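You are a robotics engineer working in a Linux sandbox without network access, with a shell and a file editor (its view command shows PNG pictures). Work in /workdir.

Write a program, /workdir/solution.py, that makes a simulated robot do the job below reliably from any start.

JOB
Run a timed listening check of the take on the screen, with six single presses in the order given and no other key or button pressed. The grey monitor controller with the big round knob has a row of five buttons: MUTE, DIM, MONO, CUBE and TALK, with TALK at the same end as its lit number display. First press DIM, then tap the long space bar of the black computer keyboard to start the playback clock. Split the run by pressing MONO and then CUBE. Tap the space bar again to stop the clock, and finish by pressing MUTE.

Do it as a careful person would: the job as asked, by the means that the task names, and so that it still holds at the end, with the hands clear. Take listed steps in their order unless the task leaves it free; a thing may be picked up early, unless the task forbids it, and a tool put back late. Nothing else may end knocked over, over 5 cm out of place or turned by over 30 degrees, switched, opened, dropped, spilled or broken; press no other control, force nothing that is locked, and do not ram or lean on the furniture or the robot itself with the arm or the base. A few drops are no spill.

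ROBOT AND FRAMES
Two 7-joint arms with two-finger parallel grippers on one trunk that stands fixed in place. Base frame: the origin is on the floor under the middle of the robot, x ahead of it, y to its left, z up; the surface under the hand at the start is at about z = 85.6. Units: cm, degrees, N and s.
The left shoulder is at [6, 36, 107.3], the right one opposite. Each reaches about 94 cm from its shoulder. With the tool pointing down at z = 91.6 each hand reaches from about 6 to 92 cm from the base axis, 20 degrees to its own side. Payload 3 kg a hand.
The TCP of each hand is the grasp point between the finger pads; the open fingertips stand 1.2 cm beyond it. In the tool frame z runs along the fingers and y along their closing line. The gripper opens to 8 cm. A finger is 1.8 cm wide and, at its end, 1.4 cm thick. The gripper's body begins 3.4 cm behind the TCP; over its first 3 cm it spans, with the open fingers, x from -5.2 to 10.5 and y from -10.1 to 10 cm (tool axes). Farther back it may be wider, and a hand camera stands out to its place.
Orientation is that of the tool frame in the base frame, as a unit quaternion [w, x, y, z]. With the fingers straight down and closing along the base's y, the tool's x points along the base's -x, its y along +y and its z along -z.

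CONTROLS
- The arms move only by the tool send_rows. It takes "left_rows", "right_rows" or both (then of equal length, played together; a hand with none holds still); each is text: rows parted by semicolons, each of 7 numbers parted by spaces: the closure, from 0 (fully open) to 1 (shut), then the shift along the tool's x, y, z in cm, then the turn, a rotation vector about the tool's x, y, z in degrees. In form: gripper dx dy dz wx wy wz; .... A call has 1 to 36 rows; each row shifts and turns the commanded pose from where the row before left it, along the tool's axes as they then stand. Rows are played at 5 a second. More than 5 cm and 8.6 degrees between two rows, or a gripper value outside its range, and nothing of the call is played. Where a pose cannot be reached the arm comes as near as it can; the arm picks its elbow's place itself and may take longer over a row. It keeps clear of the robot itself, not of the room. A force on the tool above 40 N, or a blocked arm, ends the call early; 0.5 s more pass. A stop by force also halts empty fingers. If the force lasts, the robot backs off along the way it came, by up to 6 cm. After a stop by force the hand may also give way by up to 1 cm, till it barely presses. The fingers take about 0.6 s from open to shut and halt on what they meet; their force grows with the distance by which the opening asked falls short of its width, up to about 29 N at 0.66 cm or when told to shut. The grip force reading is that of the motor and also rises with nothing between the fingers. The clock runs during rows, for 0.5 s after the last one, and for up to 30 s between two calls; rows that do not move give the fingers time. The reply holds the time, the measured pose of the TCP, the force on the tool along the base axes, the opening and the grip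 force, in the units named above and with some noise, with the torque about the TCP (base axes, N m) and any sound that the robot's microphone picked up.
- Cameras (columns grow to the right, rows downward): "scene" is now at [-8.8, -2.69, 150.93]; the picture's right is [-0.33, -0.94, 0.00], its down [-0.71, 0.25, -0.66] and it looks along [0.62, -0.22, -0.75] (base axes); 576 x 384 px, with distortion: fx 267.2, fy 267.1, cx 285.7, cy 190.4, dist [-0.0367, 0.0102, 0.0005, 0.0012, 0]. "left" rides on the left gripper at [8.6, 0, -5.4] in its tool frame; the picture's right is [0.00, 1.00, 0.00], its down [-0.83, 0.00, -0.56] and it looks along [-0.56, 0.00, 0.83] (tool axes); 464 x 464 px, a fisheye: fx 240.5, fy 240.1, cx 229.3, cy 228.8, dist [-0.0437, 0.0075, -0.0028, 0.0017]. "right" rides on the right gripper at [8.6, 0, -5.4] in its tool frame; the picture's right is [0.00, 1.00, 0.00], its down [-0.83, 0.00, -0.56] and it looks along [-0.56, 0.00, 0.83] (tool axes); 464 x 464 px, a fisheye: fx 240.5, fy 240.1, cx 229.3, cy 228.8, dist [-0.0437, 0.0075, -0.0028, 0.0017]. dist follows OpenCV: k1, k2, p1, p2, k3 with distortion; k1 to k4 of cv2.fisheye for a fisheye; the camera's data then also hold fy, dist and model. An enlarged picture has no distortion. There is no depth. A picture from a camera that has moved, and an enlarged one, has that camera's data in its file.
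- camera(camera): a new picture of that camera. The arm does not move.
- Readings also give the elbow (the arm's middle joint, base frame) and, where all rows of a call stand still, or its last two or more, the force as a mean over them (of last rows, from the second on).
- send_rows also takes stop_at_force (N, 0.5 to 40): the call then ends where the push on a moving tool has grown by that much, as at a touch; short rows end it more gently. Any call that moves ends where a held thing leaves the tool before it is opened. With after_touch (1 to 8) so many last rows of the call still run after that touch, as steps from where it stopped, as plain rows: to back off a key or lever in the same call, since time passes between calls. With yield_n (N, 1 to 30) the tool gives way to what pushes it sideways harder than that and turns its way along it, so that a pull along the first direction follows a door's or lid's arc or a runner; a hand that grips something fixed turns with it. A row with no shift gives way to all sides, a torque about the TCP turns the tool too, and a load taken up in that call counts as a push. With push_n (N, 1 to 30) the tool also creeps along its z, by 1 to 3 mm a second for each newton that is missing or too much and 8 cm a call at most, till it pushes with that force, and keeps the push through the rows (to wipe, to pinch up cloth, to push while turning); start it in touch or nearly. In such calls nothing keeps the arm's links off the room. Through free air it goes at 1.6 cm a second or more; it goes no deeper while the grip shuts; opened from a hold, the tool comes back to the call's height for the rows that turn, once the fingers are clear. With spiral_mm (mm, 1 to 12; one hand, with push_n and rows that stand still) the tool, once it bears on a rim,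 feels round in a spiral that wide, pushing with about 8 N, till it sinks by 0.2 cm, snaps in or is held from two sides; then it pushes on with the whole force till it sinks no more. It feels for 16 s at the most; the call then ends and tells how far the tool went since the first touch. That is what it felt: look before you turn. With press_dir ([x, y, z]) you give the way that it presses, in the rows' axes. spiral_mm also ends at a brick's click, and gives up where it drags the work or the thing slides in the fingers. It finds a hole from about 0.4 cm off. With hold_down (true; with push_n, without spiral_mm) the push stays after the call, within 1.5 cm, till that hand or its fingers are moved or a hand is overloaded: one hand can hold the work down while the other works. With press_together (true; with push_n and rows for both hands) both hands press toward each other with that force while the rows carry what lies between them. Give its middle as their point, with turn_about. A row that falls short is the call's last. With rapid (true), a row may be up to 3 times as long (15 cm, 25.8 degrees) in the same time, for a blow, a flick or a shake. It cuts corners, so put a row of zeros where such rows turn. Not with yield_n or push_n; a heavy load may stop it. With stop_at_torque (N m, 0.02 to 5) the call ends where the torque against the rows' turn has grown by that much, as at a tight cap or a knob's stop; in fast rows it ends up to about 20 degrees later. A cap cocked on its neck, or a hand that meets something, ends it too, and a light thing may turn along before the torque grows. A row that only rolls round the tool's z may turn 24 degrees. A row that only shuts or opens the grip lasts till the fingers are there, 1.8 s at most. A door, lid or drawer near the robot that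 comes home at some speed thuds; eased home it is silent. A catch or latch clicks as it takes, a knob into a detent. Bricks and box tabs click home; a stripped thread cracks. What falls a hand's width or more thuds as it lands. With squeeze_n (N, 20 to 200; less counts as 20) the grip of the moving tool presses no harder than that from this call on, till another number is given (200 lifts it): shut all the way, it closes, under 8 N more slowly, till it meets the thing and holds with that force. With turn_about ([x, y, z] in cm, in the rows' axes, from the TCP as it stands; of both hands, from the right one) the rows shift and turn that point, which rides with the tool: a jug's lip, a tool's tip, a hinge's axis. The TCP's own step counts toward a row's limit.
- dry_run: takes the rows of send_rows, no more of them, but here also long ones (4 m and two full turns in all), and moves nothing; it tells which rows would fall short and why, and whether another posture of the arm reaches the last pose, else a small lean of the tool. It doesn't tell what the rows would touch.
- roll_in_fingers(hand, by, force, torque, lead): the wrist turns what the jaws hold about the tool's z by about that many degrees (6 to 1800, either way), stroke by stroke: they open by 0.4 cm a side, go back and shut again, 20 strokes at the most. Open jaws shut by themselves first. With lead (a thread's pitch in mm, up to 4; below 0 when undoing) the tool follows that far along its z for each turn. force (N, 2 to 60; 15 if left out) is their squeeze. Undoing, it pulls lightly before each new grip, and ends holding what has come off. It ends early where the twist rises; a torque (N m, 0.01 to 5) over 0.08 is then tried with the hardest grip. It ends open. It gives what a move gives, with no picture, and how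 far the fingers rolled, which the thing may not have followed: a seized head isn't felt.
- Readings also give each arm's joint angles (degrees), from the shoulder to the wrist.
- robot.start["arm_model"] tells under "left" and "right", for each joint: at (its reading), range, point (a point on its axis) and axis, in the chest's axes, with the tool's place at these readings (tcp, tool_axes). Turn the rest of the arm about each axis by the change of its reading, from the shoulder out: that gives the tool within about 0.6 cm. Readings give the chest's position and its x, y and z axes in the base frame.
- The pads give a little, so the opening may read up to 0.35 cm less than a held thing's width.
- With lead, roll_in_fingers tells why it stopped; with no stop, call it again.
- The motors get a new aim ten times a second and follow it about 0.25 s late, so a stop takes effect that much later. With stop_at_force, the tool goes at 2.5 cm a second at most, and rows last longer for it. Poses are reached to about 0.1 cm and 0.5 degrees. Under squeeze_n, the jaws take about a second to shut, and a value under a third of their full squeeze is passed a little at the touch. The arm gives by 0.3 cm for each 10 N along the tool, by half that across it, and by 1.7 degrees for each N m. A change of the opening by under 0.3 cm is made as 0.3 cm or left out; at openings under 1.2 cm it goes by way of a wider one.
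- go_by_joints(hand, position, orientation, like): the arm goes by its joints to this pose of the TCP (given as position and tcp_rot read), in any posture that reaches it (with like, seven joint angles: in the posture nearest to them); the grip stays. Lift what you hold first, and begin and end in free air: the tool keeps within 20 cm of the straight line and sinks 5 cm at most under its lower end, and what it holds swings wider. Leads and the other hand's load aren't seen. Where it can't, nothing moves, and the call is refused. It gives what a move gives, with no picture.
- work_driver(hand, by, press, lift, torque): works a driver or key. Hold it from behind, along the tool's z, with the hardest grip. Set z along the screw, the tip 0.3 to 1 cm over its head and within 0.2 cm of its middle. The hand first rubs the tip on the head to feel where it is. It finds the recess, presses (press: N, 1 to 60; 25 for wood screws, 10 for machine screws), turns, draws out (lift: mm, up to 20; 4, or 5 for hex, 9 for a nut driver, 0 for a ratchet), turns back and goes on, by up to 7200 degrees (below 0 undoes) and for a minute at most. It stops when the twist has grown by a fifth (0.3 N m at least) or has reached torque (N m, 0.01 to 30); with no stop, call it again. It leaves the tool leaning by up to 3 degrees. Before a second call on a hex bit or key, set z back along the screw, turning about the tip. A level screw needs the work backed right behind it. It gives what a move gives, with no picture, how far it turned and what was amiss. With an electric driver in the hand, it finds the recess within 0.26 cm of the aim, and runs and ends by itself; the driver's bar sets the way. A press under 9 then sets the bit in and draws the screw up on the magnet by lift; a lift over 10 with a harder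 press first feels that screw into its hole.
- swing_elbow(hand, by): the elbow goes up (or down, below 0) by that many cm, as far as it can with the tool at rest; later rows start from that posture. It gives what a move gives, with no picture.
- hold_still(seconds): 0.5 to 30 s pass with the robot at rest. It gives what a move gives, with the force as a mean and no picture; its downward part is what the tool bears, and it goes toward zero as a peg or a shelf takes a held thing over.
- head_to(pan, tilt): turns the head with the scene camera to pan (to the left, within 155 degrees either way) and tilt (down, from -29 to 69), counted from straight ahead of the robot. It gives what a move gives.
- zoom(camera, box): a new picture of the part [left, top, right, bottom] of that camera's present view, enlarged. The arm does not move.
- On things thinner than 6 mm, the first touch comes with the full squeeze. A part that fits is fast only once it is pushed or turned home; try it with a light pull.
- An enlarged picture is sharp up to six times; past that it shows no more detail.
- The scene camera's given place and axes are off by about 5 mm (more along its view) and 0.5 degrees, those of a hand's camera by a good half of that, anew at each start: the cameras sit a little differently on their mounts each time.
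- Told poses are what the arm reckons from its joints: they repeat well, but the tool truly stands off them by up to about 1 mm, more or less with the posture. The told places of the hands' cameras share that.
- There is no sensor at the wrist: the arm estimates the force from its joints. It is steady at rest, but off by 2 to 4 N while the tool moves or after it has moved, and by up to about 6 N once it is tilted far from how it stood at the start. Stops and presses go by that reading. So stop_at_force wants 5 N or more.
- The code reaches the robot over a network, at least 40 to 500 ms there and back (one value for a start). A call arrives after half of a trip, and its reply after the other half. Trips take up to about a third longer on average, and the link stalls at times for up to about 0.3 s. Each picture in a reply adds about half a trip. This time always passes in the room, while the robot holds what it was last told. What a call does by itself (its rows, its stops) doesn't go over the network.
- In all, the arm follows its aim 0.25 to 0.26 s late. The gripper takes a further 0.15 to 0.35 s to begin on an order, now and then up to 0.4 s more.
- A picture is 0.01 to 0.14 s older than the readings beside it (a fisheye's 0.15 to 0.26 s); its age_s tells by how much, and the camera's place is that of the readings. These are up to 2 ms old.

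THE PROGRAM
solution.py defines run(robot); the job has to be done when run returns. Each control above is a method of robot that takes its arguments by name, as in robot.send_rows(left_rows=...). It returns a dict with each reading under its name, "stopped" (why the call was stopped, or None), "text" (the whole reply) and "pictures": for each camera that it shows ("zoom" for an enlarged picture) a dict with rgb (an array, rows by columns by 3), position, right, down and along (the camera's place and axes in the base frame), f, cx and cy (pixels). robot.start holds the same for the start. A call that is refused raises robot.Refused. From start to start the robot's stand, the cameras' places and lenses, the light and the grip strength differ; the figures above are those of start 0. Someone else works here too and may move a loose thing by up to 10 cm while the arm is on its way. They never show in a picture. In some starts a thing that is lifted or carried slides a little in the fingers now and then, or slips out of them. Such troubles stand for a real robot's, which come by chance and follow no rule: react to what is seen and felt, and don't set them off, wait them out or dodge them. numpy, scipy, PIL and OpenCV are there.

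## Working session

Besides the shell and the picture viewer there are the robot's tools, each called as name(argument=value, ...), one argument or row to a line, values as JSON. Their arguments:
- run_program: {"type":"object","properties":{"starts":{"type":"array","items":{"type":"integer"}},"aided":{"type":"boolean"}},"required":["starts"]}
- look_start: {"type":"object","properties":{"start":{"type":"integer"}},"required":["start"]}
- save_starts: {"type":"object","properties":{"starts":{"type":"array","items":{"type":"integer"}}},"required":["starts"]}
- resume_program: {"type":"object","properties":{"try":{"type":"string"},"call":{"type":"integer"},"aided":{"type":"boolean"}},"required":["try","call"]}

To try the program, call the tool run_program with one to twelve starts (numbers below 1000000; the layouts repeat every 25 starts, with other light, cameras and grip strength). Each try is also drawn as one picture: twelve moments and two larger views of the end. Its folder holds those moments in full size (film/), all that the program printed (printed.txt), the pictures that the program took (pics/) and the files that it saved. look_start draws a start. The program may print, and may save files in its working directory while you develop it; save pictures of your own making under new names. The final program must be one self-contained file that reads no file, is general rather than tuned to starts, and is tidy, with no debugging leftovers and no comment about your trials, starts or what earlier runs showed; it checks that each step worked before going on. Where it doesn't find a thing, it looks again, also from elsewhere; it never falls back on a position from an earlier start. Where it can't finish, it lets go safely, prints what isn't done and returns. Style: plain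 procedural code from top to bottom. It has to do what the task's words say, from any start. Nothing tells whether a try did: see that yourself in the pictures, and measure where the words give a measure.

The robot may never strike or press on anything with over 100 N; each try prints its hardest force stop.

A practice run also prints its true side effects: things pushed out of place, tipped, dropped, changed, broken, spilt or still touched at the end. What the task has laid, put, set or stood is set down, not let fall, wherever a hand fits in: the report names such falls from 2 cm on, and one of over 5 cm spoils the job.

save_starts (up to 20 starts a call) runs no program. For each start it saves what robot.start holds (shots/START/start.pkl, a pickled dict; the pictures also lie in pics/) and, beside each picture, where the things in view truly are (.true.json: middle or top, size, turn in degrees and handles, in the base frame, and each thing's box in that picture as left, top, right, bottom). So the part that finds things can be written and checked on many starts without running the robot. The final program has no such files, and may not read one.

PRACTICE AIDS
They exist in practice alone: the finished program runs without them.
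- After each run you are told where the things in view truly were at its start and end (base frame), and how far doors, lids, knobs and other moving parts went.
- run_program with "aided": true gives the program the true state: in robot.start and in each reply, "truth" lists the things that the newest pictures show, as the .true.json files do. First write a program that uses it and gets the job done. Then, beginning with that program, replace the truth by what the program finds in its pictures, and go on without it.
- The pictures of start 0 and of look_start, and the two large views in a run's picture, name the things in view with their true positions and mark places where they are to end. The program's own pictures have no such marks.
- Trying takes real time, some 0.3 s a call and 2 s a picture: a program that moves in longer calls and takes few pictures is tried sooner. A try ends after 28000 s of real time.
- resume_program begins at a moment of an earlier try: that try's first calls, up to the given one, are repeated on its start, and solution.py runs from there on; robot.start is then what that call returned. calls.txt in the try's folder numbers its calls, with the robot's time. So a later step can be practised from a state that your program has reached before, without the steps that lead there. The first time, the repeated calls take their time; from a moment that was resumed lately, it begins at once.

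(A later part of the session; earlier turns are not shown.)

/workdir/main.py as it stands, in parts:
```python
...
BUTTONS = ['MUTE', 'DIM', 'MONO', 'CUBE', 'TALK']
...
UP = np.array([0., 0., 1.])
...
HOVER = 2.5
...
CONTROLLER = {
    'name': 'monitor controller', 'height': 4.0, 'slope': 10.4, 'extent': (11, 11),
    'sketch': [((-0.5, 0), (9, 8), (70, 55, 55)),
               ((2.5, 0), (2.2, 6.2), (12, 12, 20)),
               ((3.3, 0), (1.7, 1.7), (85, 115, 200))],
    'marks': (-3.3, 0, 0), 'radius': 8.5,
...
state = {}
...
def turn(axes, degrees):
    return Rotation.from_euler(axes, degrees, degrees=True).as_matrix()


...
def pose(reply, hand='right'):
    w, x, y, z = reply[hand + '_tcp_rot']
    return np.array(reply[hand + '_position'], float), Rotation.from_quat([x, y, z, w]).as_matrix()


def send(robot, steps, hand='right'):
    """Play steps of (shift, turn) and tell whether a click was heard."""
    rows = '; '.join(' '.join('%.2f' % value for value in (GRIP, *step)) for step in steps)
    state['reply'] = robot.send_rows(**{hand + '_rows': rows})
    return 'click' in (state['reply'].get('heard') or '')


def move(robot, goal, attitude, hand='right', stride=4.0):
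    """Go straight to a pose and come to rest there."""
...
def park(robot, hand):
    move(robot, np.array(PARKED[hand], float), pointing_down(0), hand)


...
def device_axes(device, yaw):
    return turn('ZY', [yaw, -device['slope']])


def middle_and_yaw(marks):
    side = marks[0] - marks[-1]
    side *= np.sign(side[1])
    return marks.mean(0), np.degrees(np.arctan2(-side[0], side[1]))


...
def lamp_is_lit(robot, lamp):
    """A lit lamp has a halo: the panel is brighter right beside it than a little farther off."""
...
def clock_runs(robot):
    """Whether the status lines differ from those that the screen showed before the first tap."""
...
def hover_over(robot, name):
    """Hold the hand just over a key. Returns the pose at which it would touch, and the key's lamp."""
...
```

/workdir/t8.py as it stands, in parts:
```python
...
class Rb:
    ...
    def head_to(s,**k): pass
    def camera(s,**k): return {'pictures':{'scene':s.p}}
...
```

```bash
cd /workdir && for d in runs/02*_start*; do [ -f $d/big.pkl ] && echo $d; done | awk -F_ '{print $1}' | uniq -c; python - <<'E'
import pickle,glob
for f in sorted(glob.glob('runs/02*_start*/big.pkl')):
    D=pickle.load(open(f,'rb'))
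    if D[0][0]=='DIM' and len(D[0])==4 and isinstance(D[0][3],float):
        prev=None
        n=0
        for i,(name,tr,late,after) in enumerate(D):
            if i%60==0: prev=1.0
            s=[prev]+[t[3] for t in tr if t[3] is not None]+[after]
            bits=[x>1.12 for x in s]
            ch=sum(a!=b for a,b in zip(bits,bits[1:]))
            if ch!=1 or bits[-1]!=bits[-2]:
                print(f,name,i,[round(x,2) for x in s],[(round(t[1],3),t[2]) for t in tr],late)
            prev=after
        print(f,len(D))
E
```

```text
      5 runs/027
      4 runs/028
      3 runs/029
runs/029_start3/big.pkl MONO 65 [1.36, 1.38, 1.38, 1.38, 1.36] [(-0.0, False), (-0.0, False), (0.0, False), (0.06, False), (0.14, True)] False
runs/029_start3/big.pkl MONO 109 [0.99, 0.99, 0.99, 1.0, 0.99] [(-0.0, False), (-0.0, False), (-0.0, False), (-0.0, False), (0.06, False), (0.14, True)] False
runs/029_start3/big.pkl CUBE 170 [0.99, 1.0, 1.0, 0.99, 0.98] [(-0.0, False), (-0.0, False), (-0.0, False), (-0.0, False), (0.06, False), (0.17, True)] False
runs/029_start3/big.pkl 240
runs/029_start4/big.pkl MONO 69 [1.37, 1.36, 1.36, 1.37, 1.36] [(-0.0, False), (-0.0, False), (-0.0, False), (0.0, False), (0.06, False), (0.17, True)] False
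runs/029_start4/big.pkl MONO 87 [0.99, 1.0, 1.0, 1.0, 0.99] [(-0.0, False), (-0.0, False), (0.01, False), (0.06, False), (0.12, True)] False
runs/029_start4/big.pkl CUBE 128 [1.01, 1.01, 1.02, 1.0, 1.0] [(-0.0, False), (-0.0, False), (0.0, False), (0.06, False), (0.19, True)] False
runs/029_start4/big.pkl CUBE 161 [1.01, 1.0, 1.0, 0.98] [(-0.0, False), (-0.0, False), (0.02, False), (0.11, True)] False
runs/029_start4/big.pkl CUBE 176 [0.99, 1.01, 1.01, 0.97] [(-0.0, False), (-0.0, False), (-0.0, False), (0.05, False), (0.14, True)] False
runs/029_start4/big.pkl MUTE 232 [1.0, 1.01, 1.0, 1.0, 0.99] [(-0.0, False), (-0.0, False), (-0.0, False), (0.0, False), (0.06, False), (0.15, True)] False
runs/029_start4/big.pkl 240
runs/029_start5/big.pkl DIM 22 [0.99, 1.01, 1.01, 1.0, 0.99] [(-0.0, False), (-0.0, False), (0.0, False), (0.06, False), (0.19, True)] False
runs/029_start5/big.pkl DIM 45 [1.0, 1.01, 1.0, 1.0, 0.99, 1.0, 1.0, 1.0, 1.0] [(-0.0, False), (-0.0, False), (-0.0, False), (0.01, False), (0.08, False), (0.18, False), (0.2, False), (0.2, False), (0.2, False)] False
runs/029_start5/big.pkl MONO 70 [0.98, 1.02, 1.03, 1.01, 0.98] [(-0.0, False), (-0.0, False), (-0.0, False), (0.04, False), (0.13, True)] False
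runs/029_start5/big.pkl MONO 71 [0.98, 1.03, 1.04, 1.03, 0.98] [(-0.0, False), (-0.0, False), (-0.0, False), (0.05, False), (0.12, True)] False
runs/029_start5/big.pkl MONO 109 [1.35, 1.39, 1.37, 1.38, 1.37] [(-0.0, False), (-0.0, False), (-0.0, False), (0.05, False), (0.14, True)] False
runs/029_start5/big.pkl CUBE 143 [1.35, 1.38, 1.42, 1.38] [(-0.0, False), (-0.0, False), (-0.0, False), (0.0, False), (0.09, True)] False
runs/029_start5/big.pkl CUBE 165 [0.97, 1.02, 1.02, 1.01, 1.0] [(-0.0, False), (-0.0, False), (0.0, False), (0.06, False), (0.13, True)] False
runs/029_start5/big.pkl MUTE 214 [1.0, 1.02, 1.03, 1.0] [(-0.0, False), (-0.0, False), (-0.0, False), (0.0, False), (0.08, True)] False
runs/029_start5/big.pkl MUTE 220 [1.37, 1.36, 1.37, 1.35, 1.38] [(-0.0, False), (-0.0, False), (-0.0, False), (0.0, False), (0.06, False), (0.14, True)] False
runs/029_start5/big.pkl 240
```

```bash
cd /workdir && cat > dev_phase.py <<'E'

import pickle
def run(robot):
    state.clear()
    state.update(reply=robot.start, mount_error=np.zeros(6))
    park(robot, 'left')
    rng = np.random.default_rng(int(robot.start['left_position'][0] * 100) + SEED)
    data = []
    def rows(R, *shifts):
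        return send(robot, [(*(s @ R), 0, 0, 0) for s in shifts])
    for name, geoms, reps in PLAN:
        touch, R0, lamp = hover_over(robot, name)
        key = name.lower() + ' button' if name in BUTTONS else 'Space key'
        now = lambda: ([t['now'] for t in state['reply']['truth'] if t['name'] == key] + [-1])[0]
        w = state['reply']['right_grip_width'] / 2
        tip = np.array([0, -w - 1.4, 1.2]) if lamp is not None else np.array([0, 0, 1.2])
        top = touch + R0 @ tip
        n = -UP if lamp is None else -device_axes(CONTROLLER, middle_and_yaw(state[CONTROLLER['name']])[1])[:, 2]
        limit = 0.15 if lamp is None else 0.075
        if lamp is None:
            clock_runs(robot)
            robot.head_to(pan=state['screen'][0], tilt=state['screen'][1])
        def on():
            if lamp is not None:
                return lamp_is_lit(robot, lamp)
            red = robot.camera(camera='scene')['pictures']['scene']['rgb'][..., 0]
            return cv2.matchTemplate(red, state['screen'][2], cv2.TM_CCOEFF_NORMED).max() < 0.72
        def depth():
            p, Q = pose(state['reply'])
            return float((p + Q @ tip - top) @ n)
        for lean in geoms:
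            R = R0 @ turn('x', lean)
            move(robot, top - R @ tip + 1.0 * UP, R)
            click = move(robot, top - R @ tip + 0.3 * UP, R, stride=0.6)
            for k in range(9):
                if click: break
                click = rows(R, -0.1 * UP)
            zero = depth() - now() if now() > 0 else depth() - limit - 0.05
            record = None
            for rep in range(reps + 1):
                size = rng.choice([.1, .2, .2, .3])
                start = rng.uniform(limit - size + 0.02, limit - 0.02)
                off = rng.uniform(-1, 1, 3) * [.12, .15, 0]
                off -= UP * (off @ n) / (UP @ n)
                goal = top + off - R @ tip - (zero + start) * UP
                p = pose(state['reply'])[0]
                early = rows(R, 0.8 * UP, goal + 0.25 * UP - (p + 0.8 * UP), -0.15 * UP, -0.1 * UP, 0 * UP)
                before = on()
                if record is not None:
                    data.append(dict(record, after=before, next_early=early))
                record = dict(name=name, lean=lean, size=size, zero=zero, before=before, early=early, d0=depth() - zero, q0=now())
                if not early:
                    record['click'] = rows(R, -size * UP)
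                    record.update(d1=depth() - zero, q1=now(), stopped=state['reply']['stopped'])
            move(robot, top - R @ tip + HOVER * UP, R)
        pickle.dump(data, open('phase.pkl', 'wb'))
    send(robot, [(0, 0, -3, 0, 0, 0)] * 5)
    good = [d for d in data if d.get('click') and not d['next_early']]
    print(len(data), len(good), sum(d['before'] == d['after'] for d in good))
SEED = 0
N = 4
PLAN = [('DIM', [0, 6.4], N), ('MONO', [0, 6.4], N), ('space bar', [0], 3 * N), ('CUBE', [0, 6.4], N), ('MUTE', [0, 6.4], N)]
E
cat main.py dev_phase.py > solution.py
```

```text
(no output)
```

run_program(
  starts=[0],
  aided=true,
)

```text
start 0: the program ran to its end; ended at 249 s after 260 calls; force stops 0; side effects: none; picture: runs/033_start0/film.png
truly, at the start (base frame, cm): dim button middle [36.7, 6.3, 89.4], slid to -0.0 (shut 0.0, open 0.2); Space key middle [53.7, -24.0, 87.3], slid to -0.0 (shut 0.0, open 0.3); mono button middle [36.7, 3.9, 89.4], slid to -0.0 (shut 0.0, open 0.2); cube button middle [36.7, 1.5, 89.4], slid to -0.0 (shut 0.0, open 0.2); mute button middle [36.7, 8.7, 89.4], slid to -0.0 (shut 0.0, open 0.2); upper equaliser input knob middle [74.5, -15.5, 109.4], turned to 0.0 degrees (shut -135.0, open 135.0); power sequencer amp button middle [75.2, 20.6, 108.8], slid to -0.0 (shut 0.0, open 0.2); power sequencer valve button middle [75.2, 22.7, 108.8], slid to -0.0 (shut 0.0, open 0.2); upper equaliser gain knob middle [74.5, -23.7, 109.5], turned to -68.0 degrees (shut -135.0, open 135.0); power sequencer rack button middle [75.2, 24.8, 108.8], slid to -0.0 (shut 0.0, open 0.2); upper equaliser line button middle [75.2, -18.5, 108.8], slid to -0.0 (shut 0.0, open 0.2); upper equaliser phase button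 middle [75.2, -20.2, 108.8], slid to -0.0 (shut 0.0, open 0.2); power sequencer desk button middle [75.2, 26.9, 108.8], slid to -0.0 (shut 0.0, open 0.2); lower equaliser input knob middle [74.5, -15.5, 105.2], turned to -68.0 degrees (shut -135.0, open 135.0); lower equaliser gain knob middle [74.5, -23.7, 105.1], turned to 0.0 degrees (shut -135.0, open 135.0); upper equaliser low knob middle [74.5, -27.7, 109.4], turned to 0.0 degrees (shut -135.0, open 135.0)
truly, at the end (base frame, cm): dim button middle [36.7, 6.3, 89.4], slid to -0.0 (shut 0.0, open 0.2); Space key middle [53.7, -24.0, 87.3], slid to -0.0 (shut 0.0, open 0.3); mono button middle [36.7, 3.9, 89.4], slid to -0.0 (shut 0.0, open 0.2); cube button middle [36.7, 1.5, 89.4], slid to -0.0 (shut 0.0, open 0.2); mute button middle [36.7, 8.7, 89.4], slid to -0.0 (shut 0.0, open 0.2); main volume knob middle [42.8, 4.3, 91.2], turned to -68.0 degrees (shut -135.0, open 135.0); talk button middle [36.7, -0.9, 89.4], slid to -0.0 (shut 0.0, open 0.2); monitor controller middle [42.1, 3.9, 88.5], turned -90.0 degrees; pick tin middle [42.5, 19.5, 86.7], turned -90.0 degrees; guitar pick middle [39.0, 46.7, 85.7], turned 10.0 degrees; front valve middle [60.5, 44.3, 94.7], turned -90.0 degrees; spare valve middle [51.3, 32.7, 91.7], turned -86.0 degrees; valve stand middle [51.5, 30.0, 87.0], turned -86.0 degrees; Ctrl key middle [53.4, -12.3, 87.3], slid to -0.0 (shut 0.0, open 0.3); valve amplifier middle [65.0, 47.1, 92.1], turned -90.0 degrees; Fn key middle [53.4, -14.6, 87.3], slid to -0.0 (shut 0.0, open 0.3)
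truly, parts that move: dim button slides from 0 (shut) to 2 (open) mm: -0 at the start, -0 to 2 on the way, -0 at the end; Space key slides from 0 (shut) to 3 (open) mm: -0 at the start, -0 to 3 on the way, -0 at the end; mono button slides from 0 (shut) to 2 (open) mm: -0 at the start, -0 to 2 on the way, -0 at the end; cube button slides from 0 (shut) to 2 (open) mm: -0 at the start, -0 to 2 on the way, -0 at the end; mute button slides from 0 (shut) to 2 (open) mm: -0 at the start, -0 to 2 on the way, -0 at the end; upper equaliser input knob turns from -135 (shut) to 135 (open) degrees: 0 at the start, 0 to 0 on the way, 0 at the end; power sequencer amp button slides from 0 (shut) to 2 (open) mm: -0 at the start, -0 to -0 on the way, -0 at the end; power sequencer valve button slides from 0 (shut) to 2 (open) mm: -0 at the start, -0 to -0 on the way, -0 at the end
44 28 0
```

```bash
cd /workdir; python - <<'E'
import pickle,glob
D=pickle.load(open(sorted(glob.glob('runs/*_start0/phase.pkl'))[-1],'rb'))
for d in D: print(*[(round(float(v),2) if not isinstance(v,(str,bool,type(None))) else v) for v in d.values()])
E
```

```text
DIM 0.0 0.2 -0.14 1.0 False -0.01 -0.0 True 0.18 0.16 None 0.0 False
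DIM 0.0 0.3 -0.14 0.0 False -0.02 -0.0 True 0.21 0.2 None 1.0 False
DIM 0.0 0.2 -0.14 1.0 False 0.02 0.02 True 0.19 0.18 None 1.0 True
DIM 0.0 0.3 -0.14 1.0 True 0.08 0.08 1.0 False
DIM 6.4 0.3 -0.12 1.0 False -0.11 -0.0 True 0.14 0.14 None 0.0 False
DIM 6.4 0.3 -0.12 0.0 False -0.05 -0.0 True 0.16 0.2 None 1.0 False
DIM 6.4 0.3 -0.12 1.0 False 0.02 0.04 True 0.2 0.2 None 0.0 False
DIM 6.4 0.2 -0.12 0.0 False 0.05 0.07 True 0.2 0.2 None 1.0 False
MONO 0.0 0.2 -0.15 1.0 False 0.05 0.06 True 0.18 0.18 None 1.0 True
MONO 0.0 0.1 -0.15 1.0 True 0.07 0.08 1.0 False
MONO 0.0 0.2 -0.15 1.0 False 0.0 0.01 True 0.22 0.2 None 0.0 False
MONO 0.0 0.2 -0.15 0.0 False -0.02 -0.0 True 0.12 0.12 None 1.0 False
MONO 6.4 0.1 -0.11 1.0 False -0.02 0.01 True 0.06 0.09 None 0.0 False
MONO 6.4 0.3 -0.11 0.0 False -0.15 -0.0 True 0.07 0.09 None 1.0 False
MONO 6.4 0.3 -0.11 1.0 False -0.06 -0.0 True 0.2 0.2 None 0.0 False
MONO 6.4 0.1 -0.11 0.0 False 0.04 0.06 True 0.09 0.14 None 1.0 False
space bar 0.0 0.2 -0.21 1.0 False 0.07 0.09 True 0.29 0.3 None 1.0 True
space bar 0.0 0.3 -0.21 1.0 True 0.12 0.13 0.0 True
space bar 0.0 0.2 -0.21 0.0 True 0.14 0.15 0.0 False
space bar 0.0 0.2 -0.21 0.0 False 0.03 0.05 True 0.22 0.23 None 1.0 False
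space bar 0.0 0.3 -0.21 1.0 False 0.04 0.06 True 0.31 0.3 None 1.0 True
space bar 0.0 0.1 -0.21 1.0 True 0.13 0.12 1.0 False
space bar 0.0 0.2 -0.21 1.0 False 0.04 0.04 True 0.25 0.23 None 0.0 False
space bar 0.0 0.1 -0.21 0.0 False 0.08 0.1 True 0.18 0.19 None 1.0 False
space bar 0.0 0.2 -0.21 1.0 False 0.02 0.03 True 0.2 0.21 None 1.0 True
space bar 0.0 0.1 -0.21 1.0 True 0.08 0.1 0.0 True
space bar 0.0 0.3 -0.21 0.0 True 0.11 0.13 1.0 True
space bar 0.0 0.1 -0.21 1.0 True 0.15 0.15 1.0 False
CUBE 0.0 0.1 -0.14 1.0 False 0.06 0.07 True 0.11 0.11 None 0.0 False
CUBE 0.0 0.1 -0.14 0.0 False 0.07 0.07 True 0.15 0.14 None 1.0 False
CUBE 0.0 0.1 -0.14 1.0 False 0.06 0.06 True 0.19 0.17 None 0.0 False
CUBE 0.0 0.3 -0.14 0.0 False 0.04 0.02 True 0.22 0.2 None 0.0 True
CUBE 6.4 0.3 -0.15 1.0 False 0.02 0.01 True 0.23 0.2 None 0.0 False
CUBE 6.4 0.2 -0.15 0.0 False 0.04 0.03 True 0.2 0.18 None 1.0 False
CUBE 6.4 0.1 -0.15 1.0 False 0.08 0.06 True 0.17 0.15 None 0.0 False
CUBE 6.4 0.2 -0.15 0.0 False 0.02 0.0 True 0.18 0.16 None 1.0 False
MUTE 0.0 0.2 -0.15 1.0 False 0.06 0.05 True 0.18 0.18 None 1.0 True
MUTE 0.0 0.1 -0.15 1.0 True 0.08 0.08 1.0 False
MUTE 0.0 0.3 -0.15 1.0 False -0.1 -0.0 True 0.08 0.11 None 0.0 False
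MUTE 0.0 0.1 -0.15 0.0 False 0.08 0.07 True 0.15 0.16 None 1.0 False
MUTE 6.4 0.3 -0.14 1.0 False -0.16 -0.0 True 0.06 0.08 None 0.0 False
MUTE 6.4 0.2 -0.14 0.0 False -0.01 0.02 True 0.21 0.2 None 1.0 False
MUTE 6.4 0.1 -0.14 1.0 False -0.01 0.02 True 0.14 0.13 None 0.0 False
MUTE 6.4 0.3 -0.14 0.0 False 0.05 0.04 True 0.2 0.2 None 1.0 False
```

```bash
cd /workdir && sed -i 's/limit = 0.15 if lamp is None/limit = 0.11 if lamp is None/; s/^N = 4/N = 110/; s/start = rng.uniform(limit - size + 0.02, limit - 0.02)/start = rng.uniform(limit - size + 0.0, limit - 0.04)/' dev_phase.py && cat main.py dev_phase.py > solution.py
```

```text
(no output)
```

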